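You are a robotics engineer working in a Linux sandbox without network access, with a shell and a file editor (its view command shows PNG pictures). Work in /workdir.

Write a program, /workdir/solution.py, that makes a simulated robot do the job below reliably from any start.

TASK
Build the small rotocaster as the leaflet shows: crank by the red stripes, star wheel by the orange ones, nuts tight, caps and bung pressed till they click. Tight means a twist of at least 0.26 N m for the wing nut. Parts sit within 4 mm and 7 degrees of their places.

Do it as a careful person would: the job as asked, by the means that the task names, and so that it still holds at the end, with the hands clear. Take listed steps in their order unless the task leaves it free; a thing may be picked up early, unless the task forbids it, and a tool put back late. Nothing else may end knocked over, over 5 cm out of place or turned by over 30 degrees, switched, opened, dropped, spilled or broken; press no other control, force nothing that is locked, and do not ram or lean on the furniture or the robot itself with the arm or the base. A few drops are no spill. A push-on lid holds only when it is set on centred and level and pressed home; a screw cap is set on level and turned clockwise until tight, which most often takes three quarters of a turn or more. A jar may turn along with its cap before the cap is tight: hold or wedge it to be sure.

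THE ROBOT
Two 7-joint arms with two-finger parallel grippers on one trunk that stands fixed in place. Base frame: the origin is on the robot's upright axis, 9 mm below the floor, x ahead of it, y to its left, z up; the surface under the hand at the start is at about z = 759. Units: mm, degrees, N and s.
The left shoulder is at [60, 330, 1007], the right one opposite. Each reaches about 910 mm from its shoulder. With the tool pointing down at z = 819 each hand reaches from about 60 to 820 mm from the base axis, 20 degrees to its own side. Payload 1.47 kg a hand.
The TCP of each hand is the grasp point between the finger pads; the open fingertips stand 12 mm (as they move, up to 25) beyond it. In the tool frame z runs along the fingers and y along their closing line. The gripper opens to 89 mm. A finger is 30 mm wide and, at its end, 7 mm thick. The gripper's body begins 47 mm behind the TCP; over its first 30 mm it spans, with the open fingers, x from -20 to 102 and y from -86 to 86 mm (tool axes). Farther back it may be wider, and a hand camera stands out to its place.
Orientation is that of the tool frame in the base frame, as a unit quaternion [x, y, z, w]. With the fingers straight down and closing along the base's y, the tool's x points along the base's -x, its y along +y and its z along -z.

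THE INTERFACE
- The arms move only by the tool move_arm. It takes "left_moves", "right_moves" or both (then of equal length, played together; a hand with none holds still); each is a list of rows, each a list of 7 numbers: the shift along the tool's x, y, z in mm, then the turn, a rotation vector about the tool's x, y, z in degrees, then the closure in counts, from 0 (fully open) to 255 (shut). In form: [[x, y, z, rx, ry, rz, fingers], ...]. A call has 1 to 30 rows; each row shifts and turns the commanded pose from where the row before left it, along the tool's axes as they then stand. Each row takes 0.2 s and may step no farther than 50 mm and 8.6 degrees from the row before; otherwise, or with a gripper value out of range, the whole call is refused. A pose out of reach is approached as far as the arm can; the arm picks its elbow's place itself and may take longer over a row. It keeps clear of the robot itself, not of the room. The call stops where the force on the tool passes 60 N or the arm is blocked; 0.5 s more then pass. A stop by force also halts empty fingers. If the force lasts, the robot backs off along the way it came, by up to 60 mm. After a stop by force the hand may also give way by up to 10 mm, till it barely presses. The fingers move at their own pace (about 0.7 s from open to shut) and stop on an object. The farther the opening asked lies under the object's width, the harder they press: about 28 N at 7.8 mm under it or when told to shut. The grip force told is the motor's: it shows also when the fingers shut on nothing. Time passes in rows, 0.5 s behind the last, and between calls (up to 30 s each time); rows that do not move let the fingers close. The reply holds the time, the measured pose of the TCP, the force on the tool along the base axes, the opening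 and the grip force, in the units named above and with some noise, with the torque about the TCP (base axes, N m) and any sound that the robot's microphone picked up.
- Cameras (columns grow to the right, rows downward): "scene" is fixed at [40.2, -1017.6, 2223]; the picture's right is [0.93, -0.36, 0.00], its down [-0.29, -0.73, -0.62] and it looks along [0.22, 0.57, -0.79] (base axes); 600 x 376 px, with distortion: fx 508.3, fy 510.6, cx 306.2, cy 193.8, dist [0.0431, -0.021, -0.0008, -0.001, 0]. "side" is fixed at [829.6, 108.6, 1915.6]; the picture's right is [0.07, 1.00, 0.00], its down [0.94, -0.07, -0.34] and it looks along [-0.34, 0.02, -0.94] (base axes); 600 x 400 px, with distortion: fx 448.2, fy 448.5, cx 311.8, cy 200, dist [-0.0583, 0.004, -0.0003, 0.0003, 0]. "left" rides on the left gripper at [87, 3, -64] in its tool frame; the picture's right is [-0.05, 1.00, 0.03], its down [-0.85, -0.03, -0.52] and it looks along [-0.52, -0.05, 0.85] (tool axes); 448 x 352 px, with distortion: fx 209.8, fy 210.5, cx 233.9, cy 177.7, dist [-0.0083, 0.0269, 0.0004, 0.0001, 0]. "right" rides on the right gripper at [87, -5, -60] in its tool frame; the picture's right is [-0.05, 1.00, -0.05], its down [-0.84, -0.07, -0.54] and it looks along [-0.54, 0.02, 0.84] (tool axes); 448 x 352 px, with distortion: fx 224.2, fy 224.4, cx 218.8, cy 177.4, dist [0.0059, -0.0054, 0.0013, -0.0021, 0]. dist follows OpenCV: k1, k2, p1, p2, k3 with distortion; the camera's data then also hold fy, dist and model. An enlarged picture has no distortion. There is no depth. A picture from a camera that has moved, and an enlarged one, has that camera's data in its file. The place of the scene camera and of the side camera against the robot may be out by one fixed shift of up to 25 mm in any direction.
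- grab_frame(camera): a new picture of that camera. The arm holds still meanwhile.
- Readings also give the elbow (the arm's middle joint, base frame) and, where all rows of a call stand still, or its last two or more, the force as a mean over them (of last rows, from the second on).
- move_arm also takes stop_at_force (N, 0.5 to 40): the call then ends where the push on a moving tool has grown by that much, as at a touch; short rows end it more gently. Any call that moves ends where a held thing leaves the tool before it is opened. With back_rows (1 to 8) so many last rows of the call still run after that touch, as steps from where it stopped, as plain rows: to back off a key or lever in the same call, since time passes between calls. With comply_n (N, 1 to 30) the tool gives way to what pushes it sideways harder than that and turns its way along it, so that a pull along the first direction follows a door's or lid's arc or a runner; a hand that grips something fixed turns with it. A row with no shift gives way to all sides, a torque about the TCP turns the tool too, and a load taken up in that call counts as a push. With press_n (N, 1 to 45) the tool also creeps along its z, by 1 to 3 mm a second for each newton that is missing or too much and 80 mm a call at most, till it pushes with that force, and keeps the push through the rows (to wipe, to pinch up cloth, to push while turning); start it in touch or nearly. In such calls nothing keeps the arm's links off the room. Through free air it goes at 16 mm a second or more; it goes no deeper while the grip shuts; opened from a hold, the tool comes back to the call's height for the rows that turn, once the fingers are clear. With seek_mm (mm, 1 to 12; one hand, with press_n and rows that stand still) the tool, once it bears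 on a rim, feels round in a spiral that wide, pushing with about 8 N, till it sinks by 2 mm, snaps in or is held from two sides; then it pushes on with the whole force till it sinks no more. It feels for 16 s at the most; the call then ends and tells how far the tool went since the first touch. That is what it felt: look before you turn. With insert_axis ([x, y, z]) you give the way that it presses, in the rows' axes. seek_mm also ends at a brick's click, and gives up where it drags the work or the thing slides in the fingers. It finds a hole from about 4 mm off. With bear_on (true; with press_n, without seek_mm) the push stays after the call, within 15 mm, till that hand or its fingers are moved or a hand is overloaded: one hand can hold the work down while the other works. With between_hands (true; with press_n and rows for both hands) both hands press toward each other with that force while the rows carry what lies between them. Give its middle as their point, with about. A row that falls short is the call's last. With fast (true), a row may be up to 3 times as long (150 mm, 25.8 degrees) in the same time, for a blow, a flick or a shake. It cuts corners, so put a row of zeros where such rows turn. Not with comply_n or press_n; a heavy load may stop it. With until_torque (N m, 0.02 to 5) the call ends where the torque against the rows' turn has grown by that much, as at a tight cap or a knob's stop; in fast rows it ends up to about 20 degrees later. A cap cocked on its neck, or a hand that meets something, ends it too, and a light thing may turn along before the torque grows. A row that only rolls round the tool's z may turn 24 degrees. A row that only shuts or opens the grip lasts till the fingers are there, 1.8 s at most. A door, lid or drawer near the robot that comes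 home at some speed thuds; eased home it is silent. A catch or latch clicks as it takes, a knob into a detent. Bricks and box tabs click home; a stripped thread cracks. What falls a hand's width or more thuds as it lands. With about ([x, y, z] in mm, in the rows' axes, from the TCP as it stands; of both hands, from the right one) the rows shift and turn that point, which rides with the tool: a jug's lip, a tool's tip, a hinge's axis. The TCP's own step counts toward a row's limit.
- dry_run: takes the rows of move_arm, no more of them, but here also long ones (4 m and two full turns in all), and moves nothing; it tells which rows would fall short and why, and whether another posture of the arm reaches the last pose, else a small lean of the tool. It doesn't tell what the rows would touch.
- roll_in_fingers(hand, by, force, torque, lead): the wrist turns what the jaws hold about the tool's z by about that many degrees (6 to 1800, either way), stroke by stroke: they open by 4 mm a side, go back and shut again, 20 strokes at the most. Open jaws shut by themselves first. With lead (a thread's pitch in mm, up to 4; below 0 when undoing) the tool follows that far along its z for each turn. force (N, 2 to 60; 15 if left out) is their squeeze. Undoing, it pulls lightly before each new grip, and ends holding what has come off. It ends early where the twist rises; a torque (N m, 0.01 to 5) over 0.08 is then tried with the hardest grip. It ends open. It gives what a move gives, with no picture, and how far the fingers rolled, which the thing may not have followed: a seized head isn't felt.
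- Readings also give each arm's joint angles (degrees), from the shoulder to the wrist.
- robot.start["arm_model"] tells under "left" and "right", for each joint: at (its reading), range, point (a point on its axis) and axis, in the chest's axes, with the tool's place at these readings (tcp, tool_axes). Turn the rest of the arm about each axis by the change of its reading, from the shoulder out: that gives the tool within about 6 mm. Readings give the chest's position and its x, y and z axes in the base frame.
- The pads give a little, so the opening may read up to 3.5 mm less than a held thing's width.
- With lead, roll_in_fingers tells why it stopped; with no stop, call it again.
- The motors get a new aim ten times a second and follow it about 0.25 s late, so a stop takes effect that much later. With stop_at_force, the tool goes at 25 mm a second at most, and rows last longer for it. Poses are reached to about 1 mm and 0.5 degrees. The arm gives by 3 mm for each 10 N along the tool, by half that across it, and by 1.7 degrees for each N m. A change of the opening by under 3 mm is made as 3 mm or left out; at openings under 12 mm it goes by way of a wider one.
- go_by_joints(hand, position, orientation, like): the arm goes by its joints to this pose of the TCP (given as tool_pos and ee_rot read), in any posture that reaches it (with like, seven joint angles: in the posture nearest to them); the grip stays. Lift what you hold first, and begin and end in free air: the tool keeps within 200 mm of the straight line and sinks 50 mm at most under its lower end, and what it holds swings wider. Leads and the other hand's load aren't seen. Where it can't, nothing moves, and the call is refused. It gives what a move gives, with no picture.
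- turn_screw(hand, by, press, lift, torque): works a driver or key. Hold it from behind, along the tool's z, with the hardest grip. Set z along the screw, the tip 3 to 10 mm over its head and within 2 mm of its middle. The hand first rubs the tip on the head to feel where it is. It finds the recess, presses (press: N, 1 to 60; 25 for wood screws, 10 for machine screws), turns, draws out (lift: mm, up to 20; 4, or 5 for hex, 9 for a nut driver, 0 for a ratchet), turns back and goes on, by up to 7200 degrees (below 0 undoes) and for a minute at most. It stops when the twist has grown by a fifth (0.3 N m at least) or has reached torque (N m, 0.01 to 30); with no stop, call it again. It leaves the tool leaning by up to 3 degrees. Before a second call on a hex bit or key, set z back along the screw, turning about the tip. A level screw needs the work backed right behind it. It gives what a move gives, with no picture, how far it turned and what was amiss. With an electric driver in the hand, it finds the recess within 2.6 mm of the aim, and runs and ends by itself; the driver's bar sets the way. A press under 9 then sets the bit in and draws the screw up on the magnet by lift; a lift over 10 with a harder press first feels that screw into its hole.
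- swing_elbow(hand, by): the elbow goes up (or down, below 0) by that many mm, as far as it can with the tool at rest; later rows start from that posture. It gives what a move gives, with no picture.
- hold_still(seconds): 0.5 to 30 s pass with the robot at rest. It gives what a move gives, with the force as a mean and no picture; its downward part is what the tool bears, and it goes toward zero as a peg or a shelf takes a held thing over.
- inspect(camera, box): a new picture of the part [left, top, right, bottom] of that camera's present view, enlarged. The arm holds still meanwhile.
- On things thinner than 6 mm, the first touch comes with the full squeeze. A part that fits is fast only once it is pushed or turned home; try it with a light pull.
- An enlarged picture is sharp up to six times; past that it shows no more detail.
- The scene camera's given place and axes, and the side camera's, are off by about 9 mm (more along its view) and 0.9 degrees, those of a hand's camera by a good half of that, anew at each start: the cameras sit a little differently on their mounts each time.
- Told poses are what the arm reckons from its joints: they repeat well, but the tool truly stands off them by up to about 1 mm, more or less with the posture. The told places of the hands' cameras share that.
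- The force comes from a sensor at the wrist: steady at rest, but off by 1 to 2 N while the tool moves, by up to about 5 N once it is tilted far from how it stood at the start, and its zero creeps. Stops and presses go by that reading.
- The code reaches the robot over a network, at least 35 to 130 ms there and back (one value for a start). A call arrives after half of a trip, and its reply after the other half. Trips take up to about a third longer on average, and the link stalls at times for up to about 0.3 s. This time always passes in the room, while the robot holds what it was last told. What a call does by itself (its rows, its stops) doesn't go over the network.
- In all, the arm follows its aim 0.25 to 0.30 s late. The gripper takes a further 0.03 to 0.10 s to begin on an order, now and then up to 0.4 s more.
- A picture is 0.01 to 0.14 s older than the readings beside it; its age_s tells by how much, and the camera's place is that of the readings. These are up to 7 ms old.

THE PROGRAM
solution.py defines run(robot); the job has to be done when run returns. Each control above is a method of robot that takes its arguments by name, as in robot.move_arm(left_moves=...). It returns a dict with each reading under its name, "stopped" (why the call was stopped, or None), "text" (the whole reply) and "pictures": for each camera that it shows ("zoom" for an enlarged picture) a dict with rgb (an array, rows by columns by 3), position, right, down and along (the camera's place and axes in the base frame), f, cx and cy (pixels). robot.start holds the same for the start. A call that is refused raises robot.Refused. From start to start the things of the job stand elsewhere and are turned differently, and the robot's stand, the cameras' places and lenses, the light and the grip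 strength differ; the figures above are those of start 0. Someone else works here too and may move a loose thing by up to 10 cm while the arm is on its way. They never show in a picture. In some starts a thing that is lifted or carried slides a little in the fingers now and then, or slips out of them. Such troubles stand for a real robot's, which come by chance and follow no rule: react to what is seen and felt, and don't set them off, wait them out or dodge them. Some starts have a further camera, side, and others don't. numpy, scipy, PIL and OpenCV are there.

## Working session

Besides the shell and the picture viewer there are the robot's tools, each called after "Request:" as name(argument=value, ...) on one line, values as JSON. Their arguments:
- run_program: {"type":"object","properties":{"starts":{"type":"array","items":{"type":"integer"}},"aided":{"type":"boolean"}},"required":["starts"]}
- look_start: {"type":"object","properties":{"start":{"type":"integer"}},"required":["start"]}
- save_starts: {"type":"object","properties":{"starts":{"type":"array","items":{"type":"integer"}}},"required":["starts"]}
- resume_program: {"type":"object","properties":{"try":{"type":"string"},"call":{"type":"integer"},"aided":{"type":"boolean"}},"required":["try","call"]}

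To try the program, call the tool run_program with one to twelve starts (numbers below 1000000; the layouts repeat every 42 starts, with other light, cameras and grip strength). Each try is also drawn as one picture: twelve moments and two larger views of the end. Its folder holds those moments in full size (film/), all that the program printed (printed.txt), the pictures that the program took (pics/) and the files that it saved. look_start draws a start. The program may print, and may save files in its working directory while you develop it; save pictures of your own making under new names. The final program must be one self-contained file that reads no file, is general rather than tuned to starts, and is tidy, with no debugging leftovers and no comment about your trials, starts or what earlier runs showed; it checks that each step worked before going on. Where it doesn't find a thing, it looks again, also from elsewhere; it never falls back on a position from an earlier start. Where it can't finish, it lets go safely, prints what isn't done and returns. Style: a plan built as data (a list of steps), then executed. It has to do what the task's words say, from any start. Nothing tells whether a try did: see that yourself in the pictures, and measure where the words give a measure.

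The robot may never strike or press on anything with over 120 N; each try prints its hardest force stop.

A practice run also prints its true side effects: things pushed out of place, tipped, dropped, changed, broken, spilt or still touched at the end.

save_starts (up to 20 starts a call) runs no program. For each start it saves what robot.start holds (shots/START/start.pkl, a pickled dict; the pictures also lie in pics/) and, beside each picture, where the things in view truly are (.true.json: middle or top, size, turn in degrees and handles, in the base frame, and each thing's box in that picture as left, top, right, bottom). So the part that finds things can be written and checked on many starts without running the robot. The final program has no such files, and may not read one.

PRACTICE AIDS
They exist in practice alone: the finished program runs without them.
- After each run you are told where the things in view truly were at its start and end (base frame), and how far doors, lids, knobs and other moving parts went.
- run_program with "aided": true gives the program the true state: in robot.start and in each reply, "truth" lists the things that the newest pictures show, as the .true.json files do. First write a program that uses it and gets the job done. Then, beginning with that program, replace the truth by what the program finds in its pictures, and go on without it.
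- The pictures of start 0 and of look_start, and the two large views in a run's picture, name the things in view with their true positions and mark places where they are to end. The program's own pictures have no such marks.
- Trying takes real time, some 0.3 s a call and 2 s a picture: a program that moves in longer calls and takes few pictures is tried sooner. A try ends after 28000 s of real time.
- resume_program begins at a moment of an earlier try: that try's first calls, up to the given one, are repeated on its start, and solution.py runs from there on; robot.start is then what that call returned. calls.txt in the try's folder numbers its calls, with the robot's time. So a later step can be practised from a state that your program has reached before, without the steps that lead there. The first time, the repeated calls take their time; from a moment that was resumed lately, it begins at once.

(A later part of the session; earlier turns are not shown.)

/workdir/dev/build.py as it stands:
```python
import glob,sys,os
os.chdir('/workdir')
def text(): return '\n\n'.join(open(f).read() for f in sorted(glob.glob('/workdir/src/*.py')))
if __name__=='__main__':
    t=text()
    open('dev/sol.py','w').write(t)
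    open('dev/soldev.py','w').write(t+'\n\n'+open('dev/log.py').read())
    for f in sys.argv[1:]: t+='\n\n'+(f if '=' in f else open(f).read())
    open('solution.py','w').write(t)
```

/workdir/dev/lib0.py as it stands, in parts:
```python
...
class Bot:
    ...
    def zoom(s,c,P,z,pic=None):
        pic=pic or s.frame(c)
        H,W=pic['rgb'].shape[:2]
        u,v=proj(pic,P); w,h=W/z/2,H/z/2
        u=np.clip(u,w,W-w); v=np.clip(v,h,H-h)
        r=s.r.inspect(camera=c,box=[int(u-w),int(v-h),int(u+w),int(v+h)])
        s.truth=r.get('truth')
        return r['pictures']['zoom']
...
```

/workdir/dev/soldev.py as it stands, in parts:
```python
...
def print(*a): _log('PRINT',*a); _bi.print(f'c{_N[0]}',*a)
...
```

View /tmp/ends_504.png

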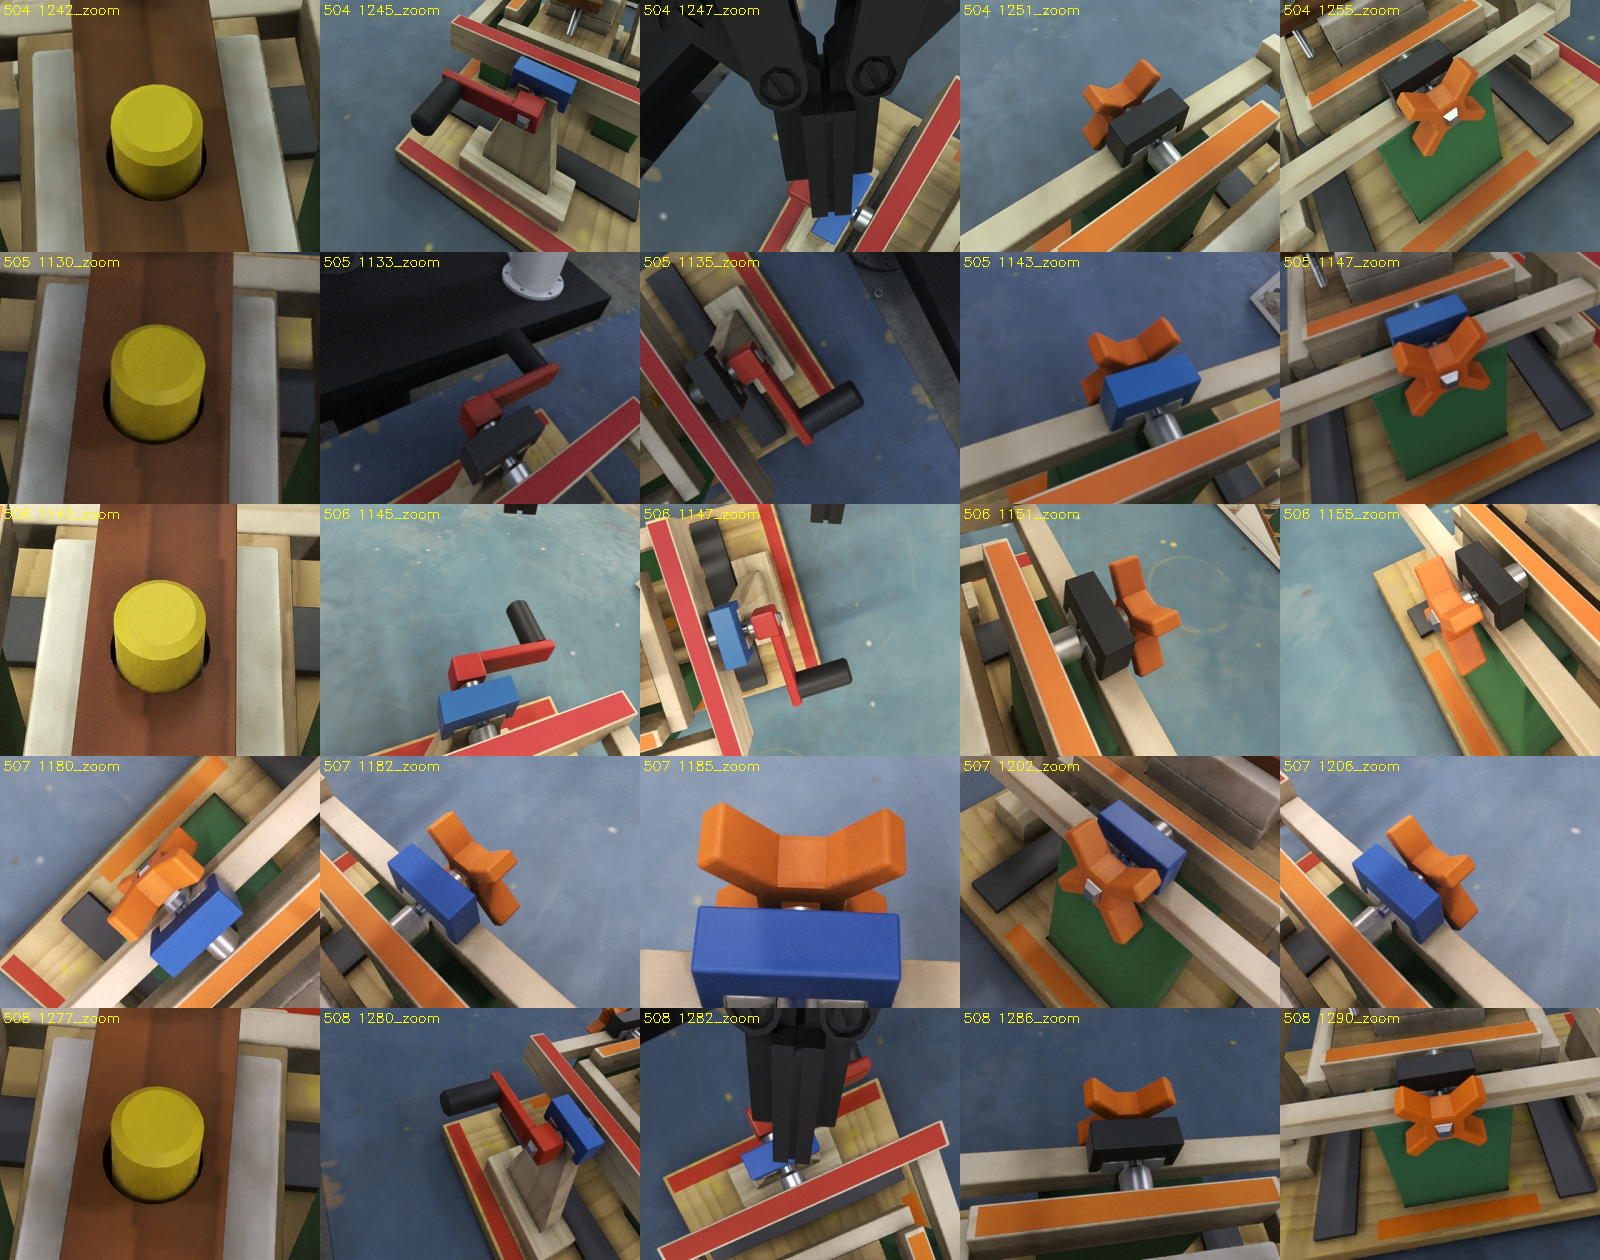

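View /tmp/ends_509.png

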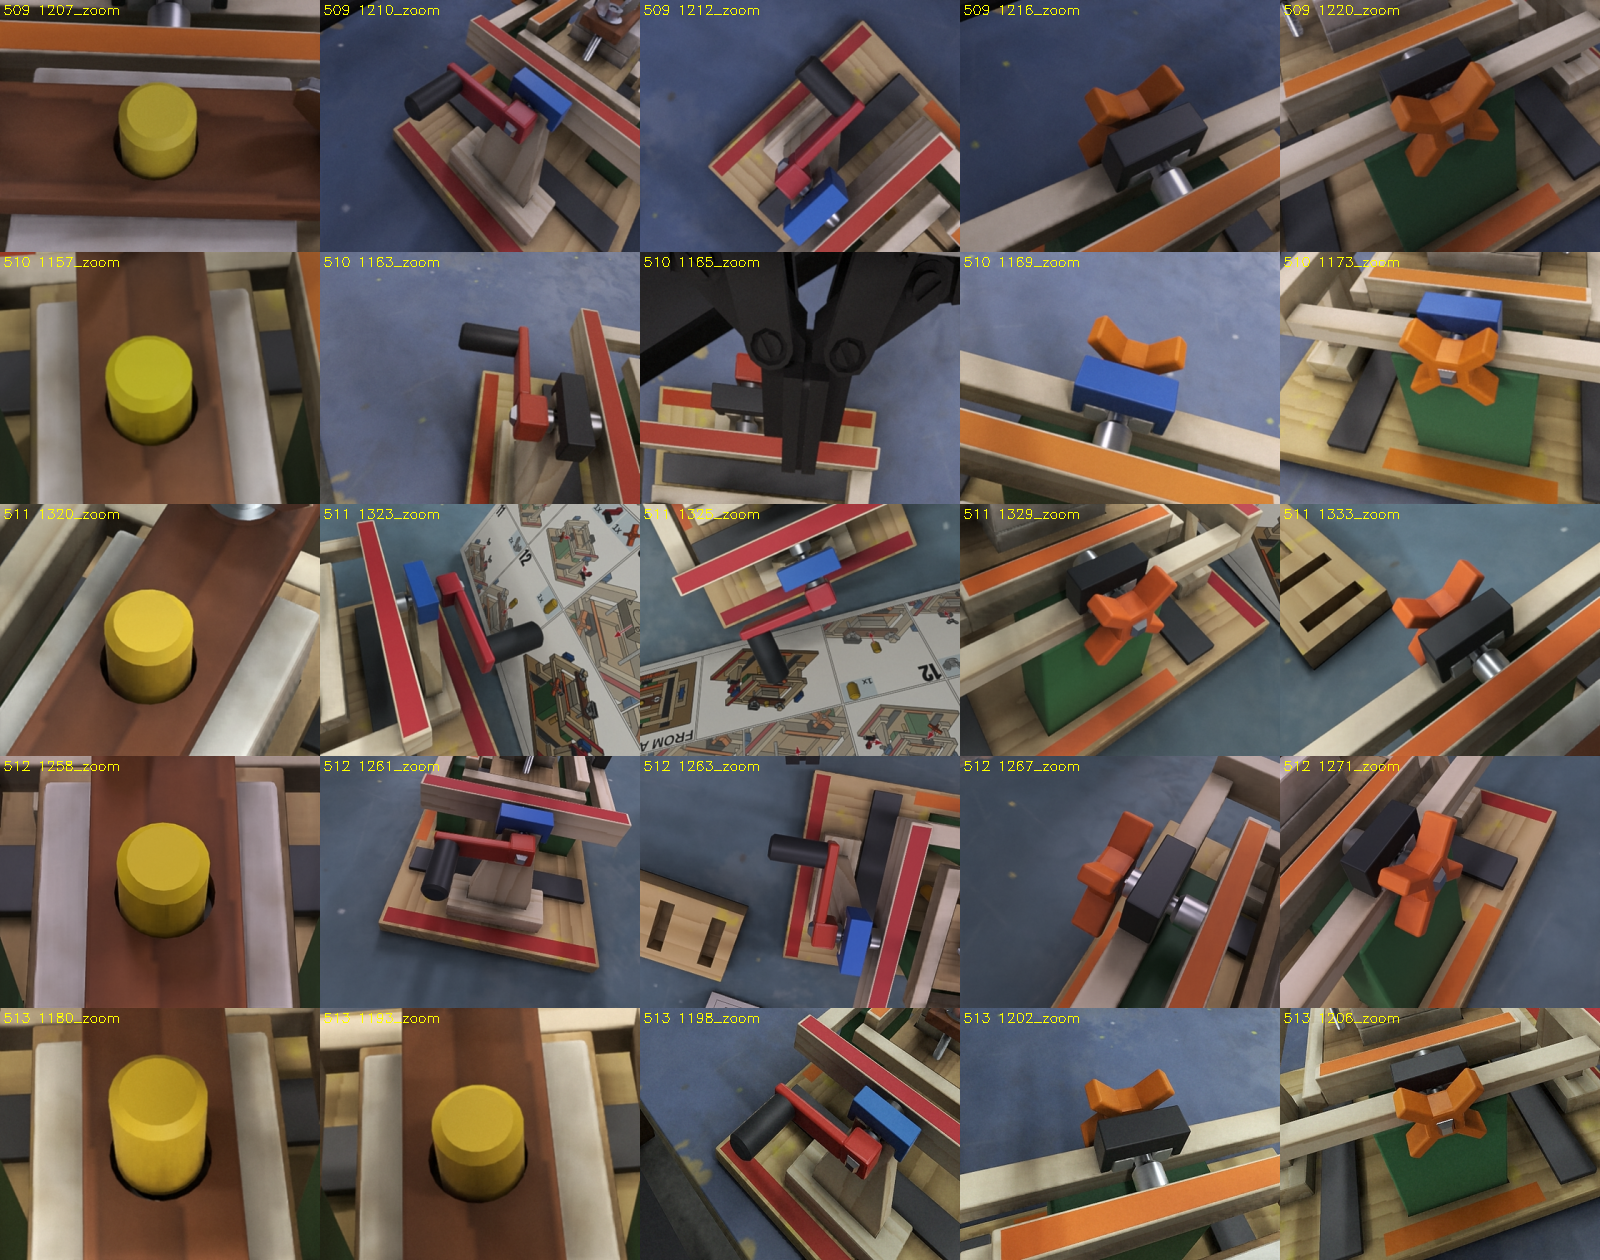

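```bash
cd /workdir/dev; sed -n '/^def blue_spread/,$p' ../src/f_survey.py; cat > ends2.py <<'E'
import sys,glob,cv2,numpy as np,re,os,json
run=sys.argv[1]; starts=sys.argv[2:]
rows=[]
for s in starts:
    fs=sorted(glob.glob(f'/workdir/runs/{run}_start{s}/pics/*zoom.png'),key=lambda f:int(os.path.basename(f).split('_')[0]))
    print(s,[os.path.basename(f)[:-9] for f in fs[:6]])
    ims=[]
    for f in fs[:5]:
        im=cv2.imread(f)[::-1,::-1]; im=cv2.resize(im,(200,157),interpolation=cv2.INTER_AREA).copy()
        cv2.putText(im,f'{s} {os.path.basename(f)[:-4]}',(3,14),0,.45,(0,0,255),1); ims.append(im)
    rows.append(np.hstack(ims))
cv2.imwrite(f'/tmp/leaf.png',np.vstack(rows))
E
python3 ends2.py 057 504 505 506
```

```text
def blue_spread(view, drawing):
    """How far the blue in the leaflet's view from above spreads across the page and up it, or None."""
    across, up = np.meshgrid(np.arange(-85, 85, 0.5), np.arange(-60, 60, 0.5))
    logs = np.log(sample(cv2.GaussianBlur(view.rgb, (0, 0), 1), view.project(
        carry(drawing, np.dstack([across, up, 0 * up])))) + 8)
    brightness, blueness = logs.mean(-1), logs[..., 2] - logs[..., 0]
    paper = brightness > np.percentile(brightness, 75)
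    brightness, blueness = brightness - np.median(brightness[paper]), blueness - np.median(blueness[paper])
    inked = cv2.morphologyEx(np.uint8(brightness < -0.35), cv2.MORPH_OPEN, np.ones((11, 11)))
    for left, low, width, height, area in cv2.connectedComponentsWithStats(inked)[2][1:]:
        if 150 < width < 270 and 105 < height < 170 and area > 0.7 * width * height:
            inside = cv2.blur(blueness, (5, 5))[low + 4:low + height - 4, left + 4:left + width - 20]
            blue = np.argwhere(inside > max(0.15, 0.4 * inside.max()))
            return blue.std(0)[::-1] if len(blue) > 60 else None
    return None


def read_leaflet(bench):
    """Which caps the leaflet shows on the uprights, and which on the outer frame."""
    leaflet = bench.named("leaflet")[0]
    drawing = leaflet.pose @ np.diag([*[bench.leaflet_size] * 3, 1]) @ TOP_VIEW
    arms = sorted(bench.arms, key=lambda arm: arm is not nearest_arm(bench, drawing[:3, 3]))
    for (lean, aside), arm in itertools.product([(25, 0), (35, 25), (35, -25), (10, 0)], arms):
        R = turn(Z * (heading(leaflet.pose[:3, 0]) + aside)) @ tool_axes(arm.outward * 90, Y * -(lean + 15))
        T = bench.over(arm, arm.with_camera_at(drawing[:3, 3] - 400 * R @ unit([-0.3, 0, 1]), R), 0)
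        if arm.posture(T) is not None:
            arm.set_gap(0)
            bench.travel(arm, T)
            spread = blue_spread(arm.look(carry(drawing, box(170, 120, 1).vertices), 1.05), drawing)
            if spread is not None and spread.max() > max(3 * spread.min(), 30):
                return ("blue cap", "black cap") if spread[0] > spread[1] else ("black cap", "blue cap")
    raise Trouble("the leaflet can't be read")


def take_stock(bench, views, sought=None):
    """Follows the loose things that the views show to have left their places, but for the sought ones."""
    for thing in bench.present():
        screens = bench.screens(thing)
        plain = [view for view in views if exposure(view, thing.shape, thing.pose, screens) > 0.4]
        if plain and not thing.host and thing.name in KINDS:
            T = fit(thing.shape, thing.pose, plain, on_table(3), screens, 6)
            if support(thing.shape, T, plain, screens) < 0.4 and merit(thing.shape, T, plain, screens) < 0.25:
                bench.things.remove(thing)
    find_parts(bench, views, [name for name in missing(bench) if name != sought])


def search(bench, name, known_views=(), near=None):
    """Searches for a part, first near where it was last; returns the new views."""
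    views, rejected = [], []
    for places in (None, SECOND_LOOK, FIRST_LOOK):
        if name not in missing(bench):
            break
        if places:
            views += look_over(bench, places)
        elif near is not None:
            ground = [*near[:2], bench.table] + 200 * np.array([X, -X, Y, -Y])
            views += close_ups(bench, nearest_arm(bench, near), ground, CLOSE_LOOKS, 400, 3)
        if views:
            take_stock(bench, views, name)
        found = candidates(bench, name, [*known_views, *views], thorough=True)
        tried = len(rejected)
        for score, T in found:
            middle = carry(T, bench.shape(name).middle)
            fresh = all(np.linalg.norm(middle - point) > 20 for point in rejected)
            if score > FAINT and fresh and len(rejected) < tried + 2 and is_new(bench, name, T):
                thing = bench.add(name, T)
                if examine(bench, thing) > CREDIBLE * (1.4 if on_board(bench, middle) else 1):
                    continue
                thing.pose, thing.examined = T, False
                if score < CREDIBLE:
                    bench.things.remove(thing)
                    rejected.append(middle)
    bench.letdowns += rejected
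    return views


def find_build(bench):
    """Finds the board again, with all that is built on it."""
    board, kind = bench.placed["board"], Kind(1, "red", SINGLE)
    views = list(close_ups(bench, nearest_arm(bench, board.middle), board.corners, CLOSE_LOOKS, 450, 3))
    trials = [trial for view in views for trial in spot(view, board.shape, kind, [Z], [board.corners[:, 2].min()], [])]
    score, T = ranked(board.shape, [board.pose, *distinct(trials, board.shape, kind, 4)], views, [], kind)[0]
    if score < FAINT:
        raise Trouble("the base board can't be made out")
    bench.shift(board, T)
    board.examined = True
    take_stock(bench, views)
504 ['036', '038', '040', '043', '045', '047']
505 ['037', '039', '041', '044', '047', '050']
506 ['037', '039', '041', '044', '047', '050']
```

View /tmp/leaf.png

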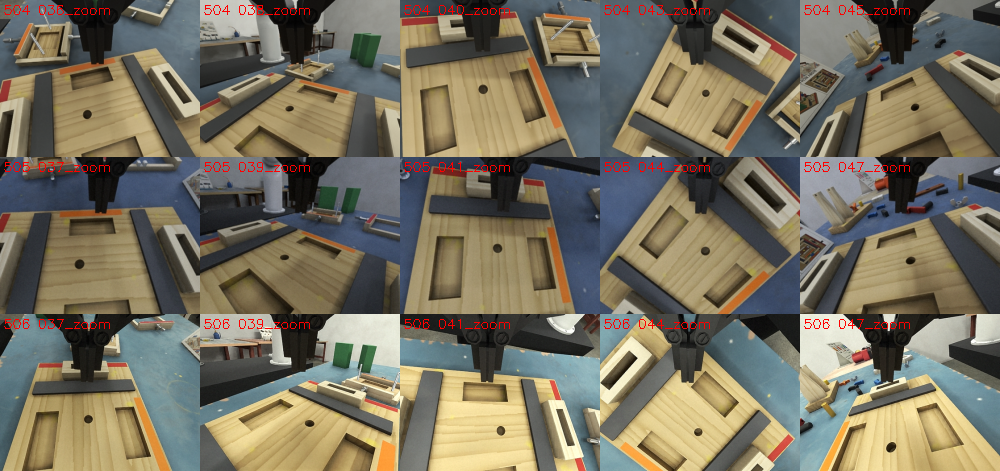

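```bash
cd /workdir/dev; cat > ends2.py <<'E'
import sys,glob,cv2,numpy as np,re,os,json
run=sys.argv[1]; starts=sys.argv[2:]
tiles=[]
for s in starts:
    fs=sorted(glob.glob(f'/workdir/runs/{run}_start{s}/pics/*zoom.png'),key=lambda f:int(os.path.basename(f).split('_')[0]))
    H={f:cv2.cvtColor(cv2.resize(cv2.imread(f),(100,80)),cv2.COLOR_BGR2HSV) for f in fs}
    leaf=max(fs[:30],key=lambda f:((H[f][...,1]<45)&(H[f][...,2]>110)).mean())
    def yellow(f):
        h=H[f][25:55,35:65]; return ((h[...,0]>18)&(h[...,0]<36)&(h[...,1]>170)&(h[...,2]>100)).mean()
    i=len(fs)-1
    while yellow(fs[i])<0.1: i-=1
    while any(yellow(f)>0.03 for f in fs[i-3:i]): i-=1
    last=max(j for j in range(len(fs)) if yellow(fs[j])>0.1)
    ims=[]
    for f in [leaf,fs[i-5],fs[i-1],fs[last]]:
        im=cv2.imread(f)[::-1,::-1]; im=cv2.resize(im,(230,200),interpolation=cv2.INTER_AREA).copy()
        cv2.putText(im,f'{s} {os.path.basename(f)[:-9]}',(3,14),0,.5,(0,0,255),2); ims.append(im)
    tiles.append(np.hstack(ims))
if len(tiles)%2: tiles.append(0*tiles[0])
cv2.imwrite(f'/tmp/leaf.png',np.vstack([np.hstack(tiles[k:k+2]) for k in range(0,len(tiles),2)]))
E
python3 ends2.py 057 504 505 506 507 508 509 510 511 512 513
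```

```text
(no output)
```

View /tmp/leaf.png

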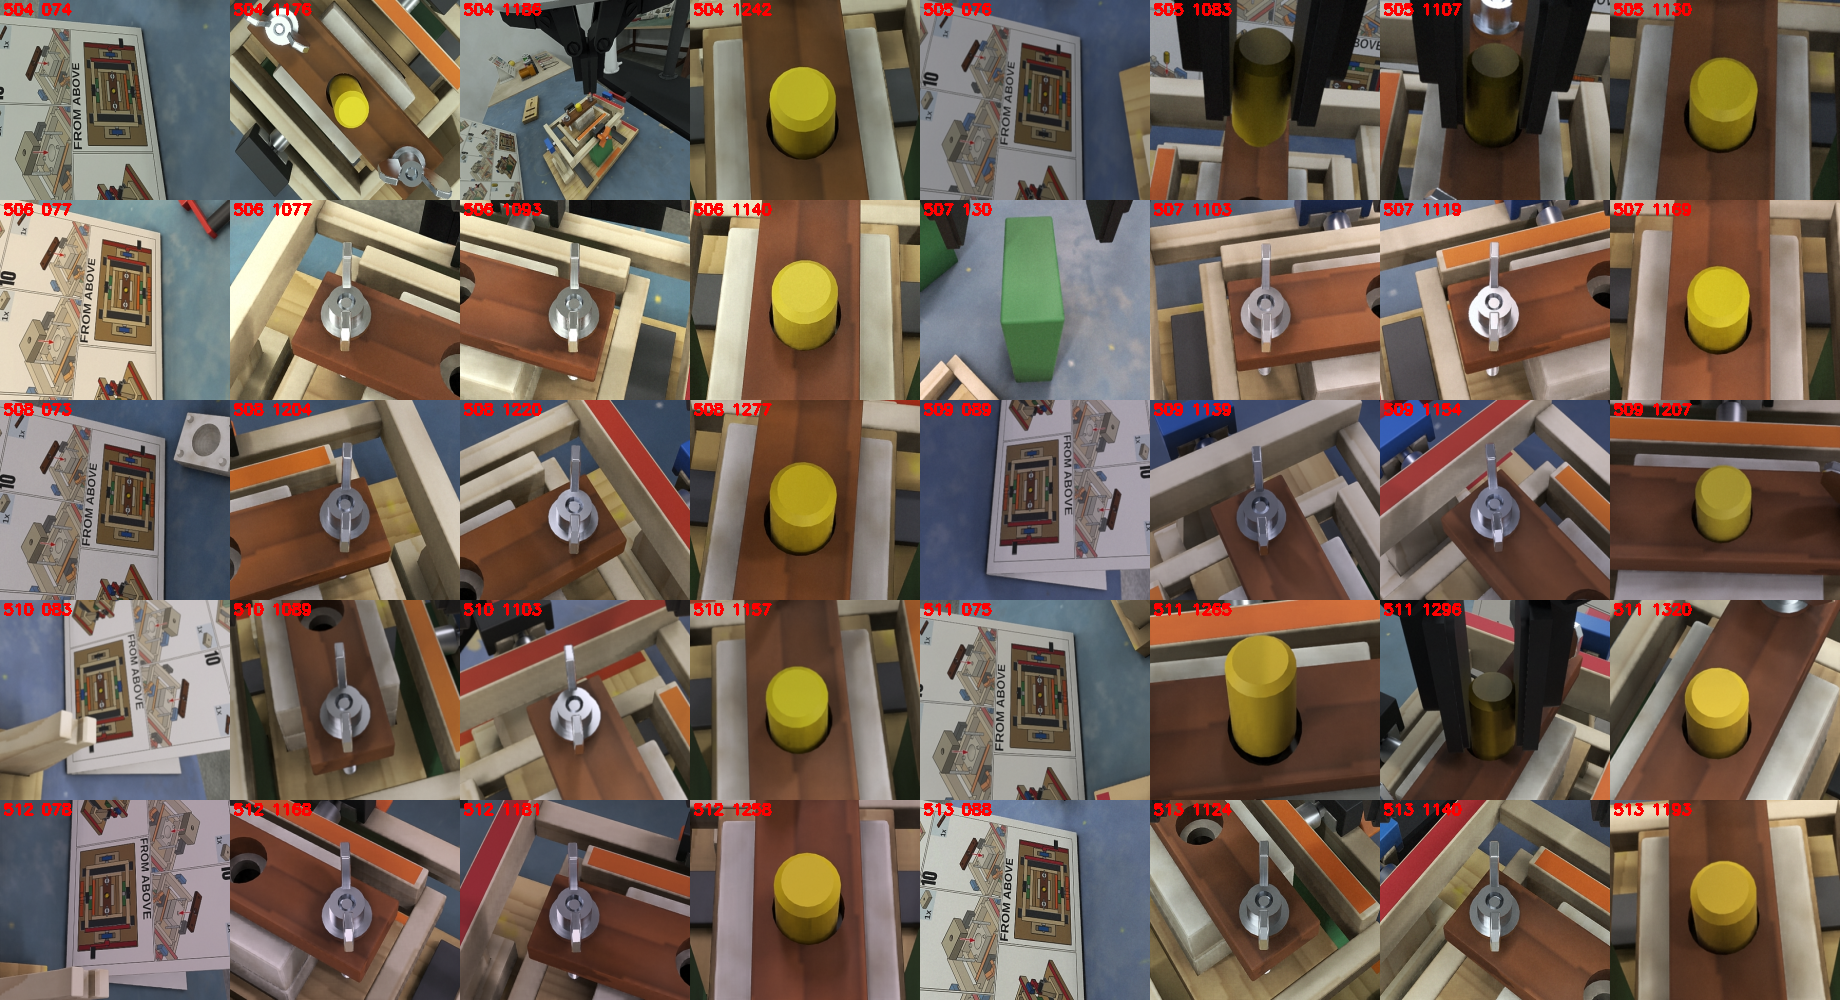

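```bash
cd /workdir/dev; cat > tr.py <<'E'
import numpy as np
R={504:[(487,142,779,-163),(603,177,834),(469,203,823),(371,107,834),(505,81,823),(467,135,788),(478,140,891),(484,152,910),(460,231,895),(329,120,893),(487,142,896),(487,142,915),(487,143,929),(371,107,902),(603,177,902),(509,73,902)],
505:[(494,49,780,-176),(633,57,843),(499,-24,831),(354,40,843),(489,122,831),(470,47,790),(484,48,910),(495,59,932),(489,154,913),(311,67,911),(495,48,915),(495,48,936),(495,48,954),(354,40,922),(633,57,922),(490,133,922)],
506:[(467,22,764,92),(463,150,821),(400,21,810),(470,-106,821),(534,24,810),(466,43,773),(467,33,882),(478,23,902),(565,25,886),(488,191,884),(468,24,887),(468,24,907),(468,22,922),(470,-106,893),(463,150,893),(544,25,893)],
507:[(459,39,764,-7),(339,53,819),(467,102,808),(580,25,819),(452,-24,808),(479,36,772),(468,38,876),(457,30,895),(448,-52,880),(613,-4,878),(458,40,881),(459,40,899),(459,40,914),(339,53,887),(580,25,887),(450,-33,887)],
508:[(530,176,776,-177),(657,183,833),(534,110,822),(403,168,833),(527,242,822),(509,174,785),(520,175,893),(530,186,913),(525,272,897),(364,192,895),(530,176,898),(530,176,917),(530,175,933),(657,183,904),(403,168,904),(526,252,904)],
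509:[(528,69,774,-103),(557,191,831),(463,84,819),(498,-54,831),(592,54,819),(523,48,783),(526,60,890),(519,72,910),(436,92,894),(465,-84,892),(530,70,896),(530,70,914),(529,70,930),(498,-54,901),(557,191,901),(602,52,901)],
510:[(427,23,774,143),(535,-59,835),(384,-33,823),(319,105,835),(471,80,823),(409,37,783),(419,29,900),(433,30,921),(489,104,903),(302,152,902),(427,21,905),(427,21,926),(427,21,942),(535,-59,911),(319,105,911),(378,-42,911)],
511:[(583,183,763,11),(703,206,818),(595,121,807),(463,160,818),(571,246,807),(603,188,772),(593,186,876),(585,175,895),(600,93,880),(745,189,878),(583,184,881),(582,184,900),(582,184,915),(703,206,887),(463,160,887),(597,112,887)],
512:[(577,-51,775,-87),(584,-177,831),(512,-54,820),(572,76,831),(644,-47,820),(578,-73,783),(578,-60,892),(569,-50,912),(482,-54,895),(560,-216,894),(579,-49,897),(579,-49,916),(579,-49,931),(572,76,903),(584,-177,903),(654,-46,903)],
513:[(404,158,778,-174),(270,144,838),(397,228,826),(538,173,838),(412,89,826),(382,156,787),(395,158,902),(405,169,923),(395,260,906),(227,168,904),(406,157,908),(407,158,928),(406,158,944),(538,173,914),(270,144,914),(397,239,914)]}
names='board up rest up rest peg outer inner star crank lower upper batten cap cap fcap'.split(); A=[]
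for s,L in R.items():
    P=np.array([l[:3] for l in L],float); d=P[1]-P[3]; k=np.linalg.norm(d)/260.2; x=d/np.linalg.norm(d)
    a=np.radians(L[0][3]); x*=np.sign(x[0]*np.cos(a)+x[1]*np.sin(a)); y=np.cross([0,0,1],x)
    Q=(P-P[0])@np.array([x,y,[0,0,1]]).T/k
    for i in (1,3,13,14): Q[i,0]=abs(Q[i,0])
    for i in (2,4,15): Q[i,1]=abs(Q[i,1])
    A.append(Q)
A=np.array(A); M=np.median(A,0)
for n,m,e in zip(names,M,np.linalg.norm(A-M,axis=2).T): print(f'{n:7s}',m.round(1),'worst',e.max().round(1))
E
python3 tr.py; ls ../runs/057_start507/pics | grep zoom.png | sort -n | sed -n 8,16p | tr '\n' ' '; python3 - <<'E'
import glob,cv2,os,numpy as np
fs=sorted(glob.glob('/workdir/runs/057_start507/pics/*zoom.png'),key=lambda f:int(os.path.basename(f).split('_')[0]))
fs=[f for f in fs if 66<=int(os.path.basename(f).split('_')[0])<=92][:3]
cv2.imwrite('/tmp/s.png',np.hstack([cv2.resize(cv2.imread(f)[::-1,::-1],(330,260)) for f in fs]))
E
```

```text
board   [0. 0. 0.] worst 0.0
up      [130.1   0.   58.5] worst 1.5
rest    [ 0.  68.  46.9] worst 1.3
up      [130.1   0.   58.5] worst 1.5
rest    [-0.2 68.1 46.9] worst 1.3
peg     [21.9  0.2  9.2] worst 1.2
outer   [9.700e+00 1.000e-01 1.202e+02] worst 1.7
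inner   [ -0.7  -9.8 140.5] worst 2.0
star    [ -0.6 -98.1 123.9] worst 2.0
crank   [169.1 -26.3 122.1] worst 2.0
lower   [ -1.    1.  125.6] worst 3.7
upper   [ -0.9   1.  145. ] worst 3.6
batten  [ -0.9   1.  161. ] worst 2.2
cap     [130.1   0.  131.5] worst 1.1
cap     [130.1   0.  131.5] worst 1.1
fcap    [ -0.7  78.2 131.5] worst 1.7
058_zoom.png 060_zoom.png 062_zoom.png 065_zoom.png 067_zoom.png 070_zoom.png 072_zoom.png 077_zoom.png 081_zoom.png 
```

View /tmp/s.png

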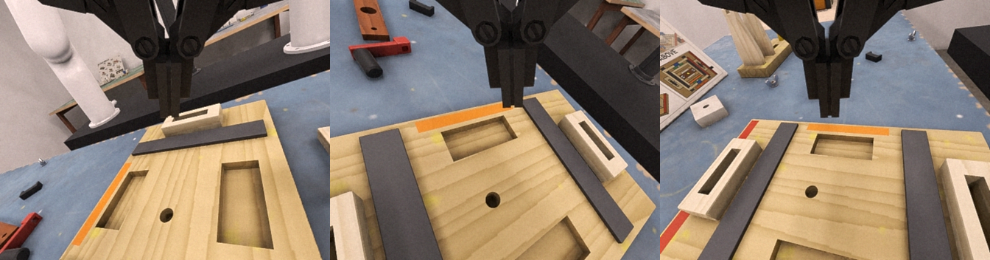

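```bash
cd /workdir/dev; cat >> tr.py <<'E'
print('moulds, batten off the board centre line',np.linalg.norm(A[:,10:13,:2],axis=2).max(1).round(1))
E
python3 tr.py | tail -1
```

```text
moulds, batten off the board centre line [1.1 1.3 2.3 1.5 1.  2.3 1.9 1.5 2.9 2.9]
```

View /workdir/runs/057_start507/pics/077_zoom.png

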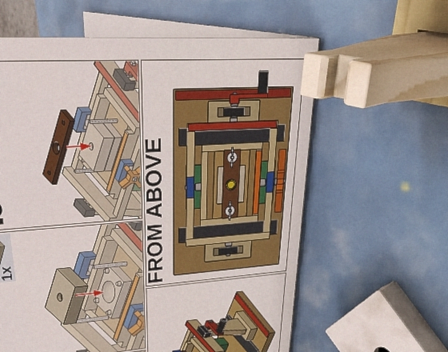

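```bash
cd /workdir; python3 dev/build.py dev/log.py "_LIMIT=3600"; tail -2 solution.py
```

```text
_LIMIT=3600
```

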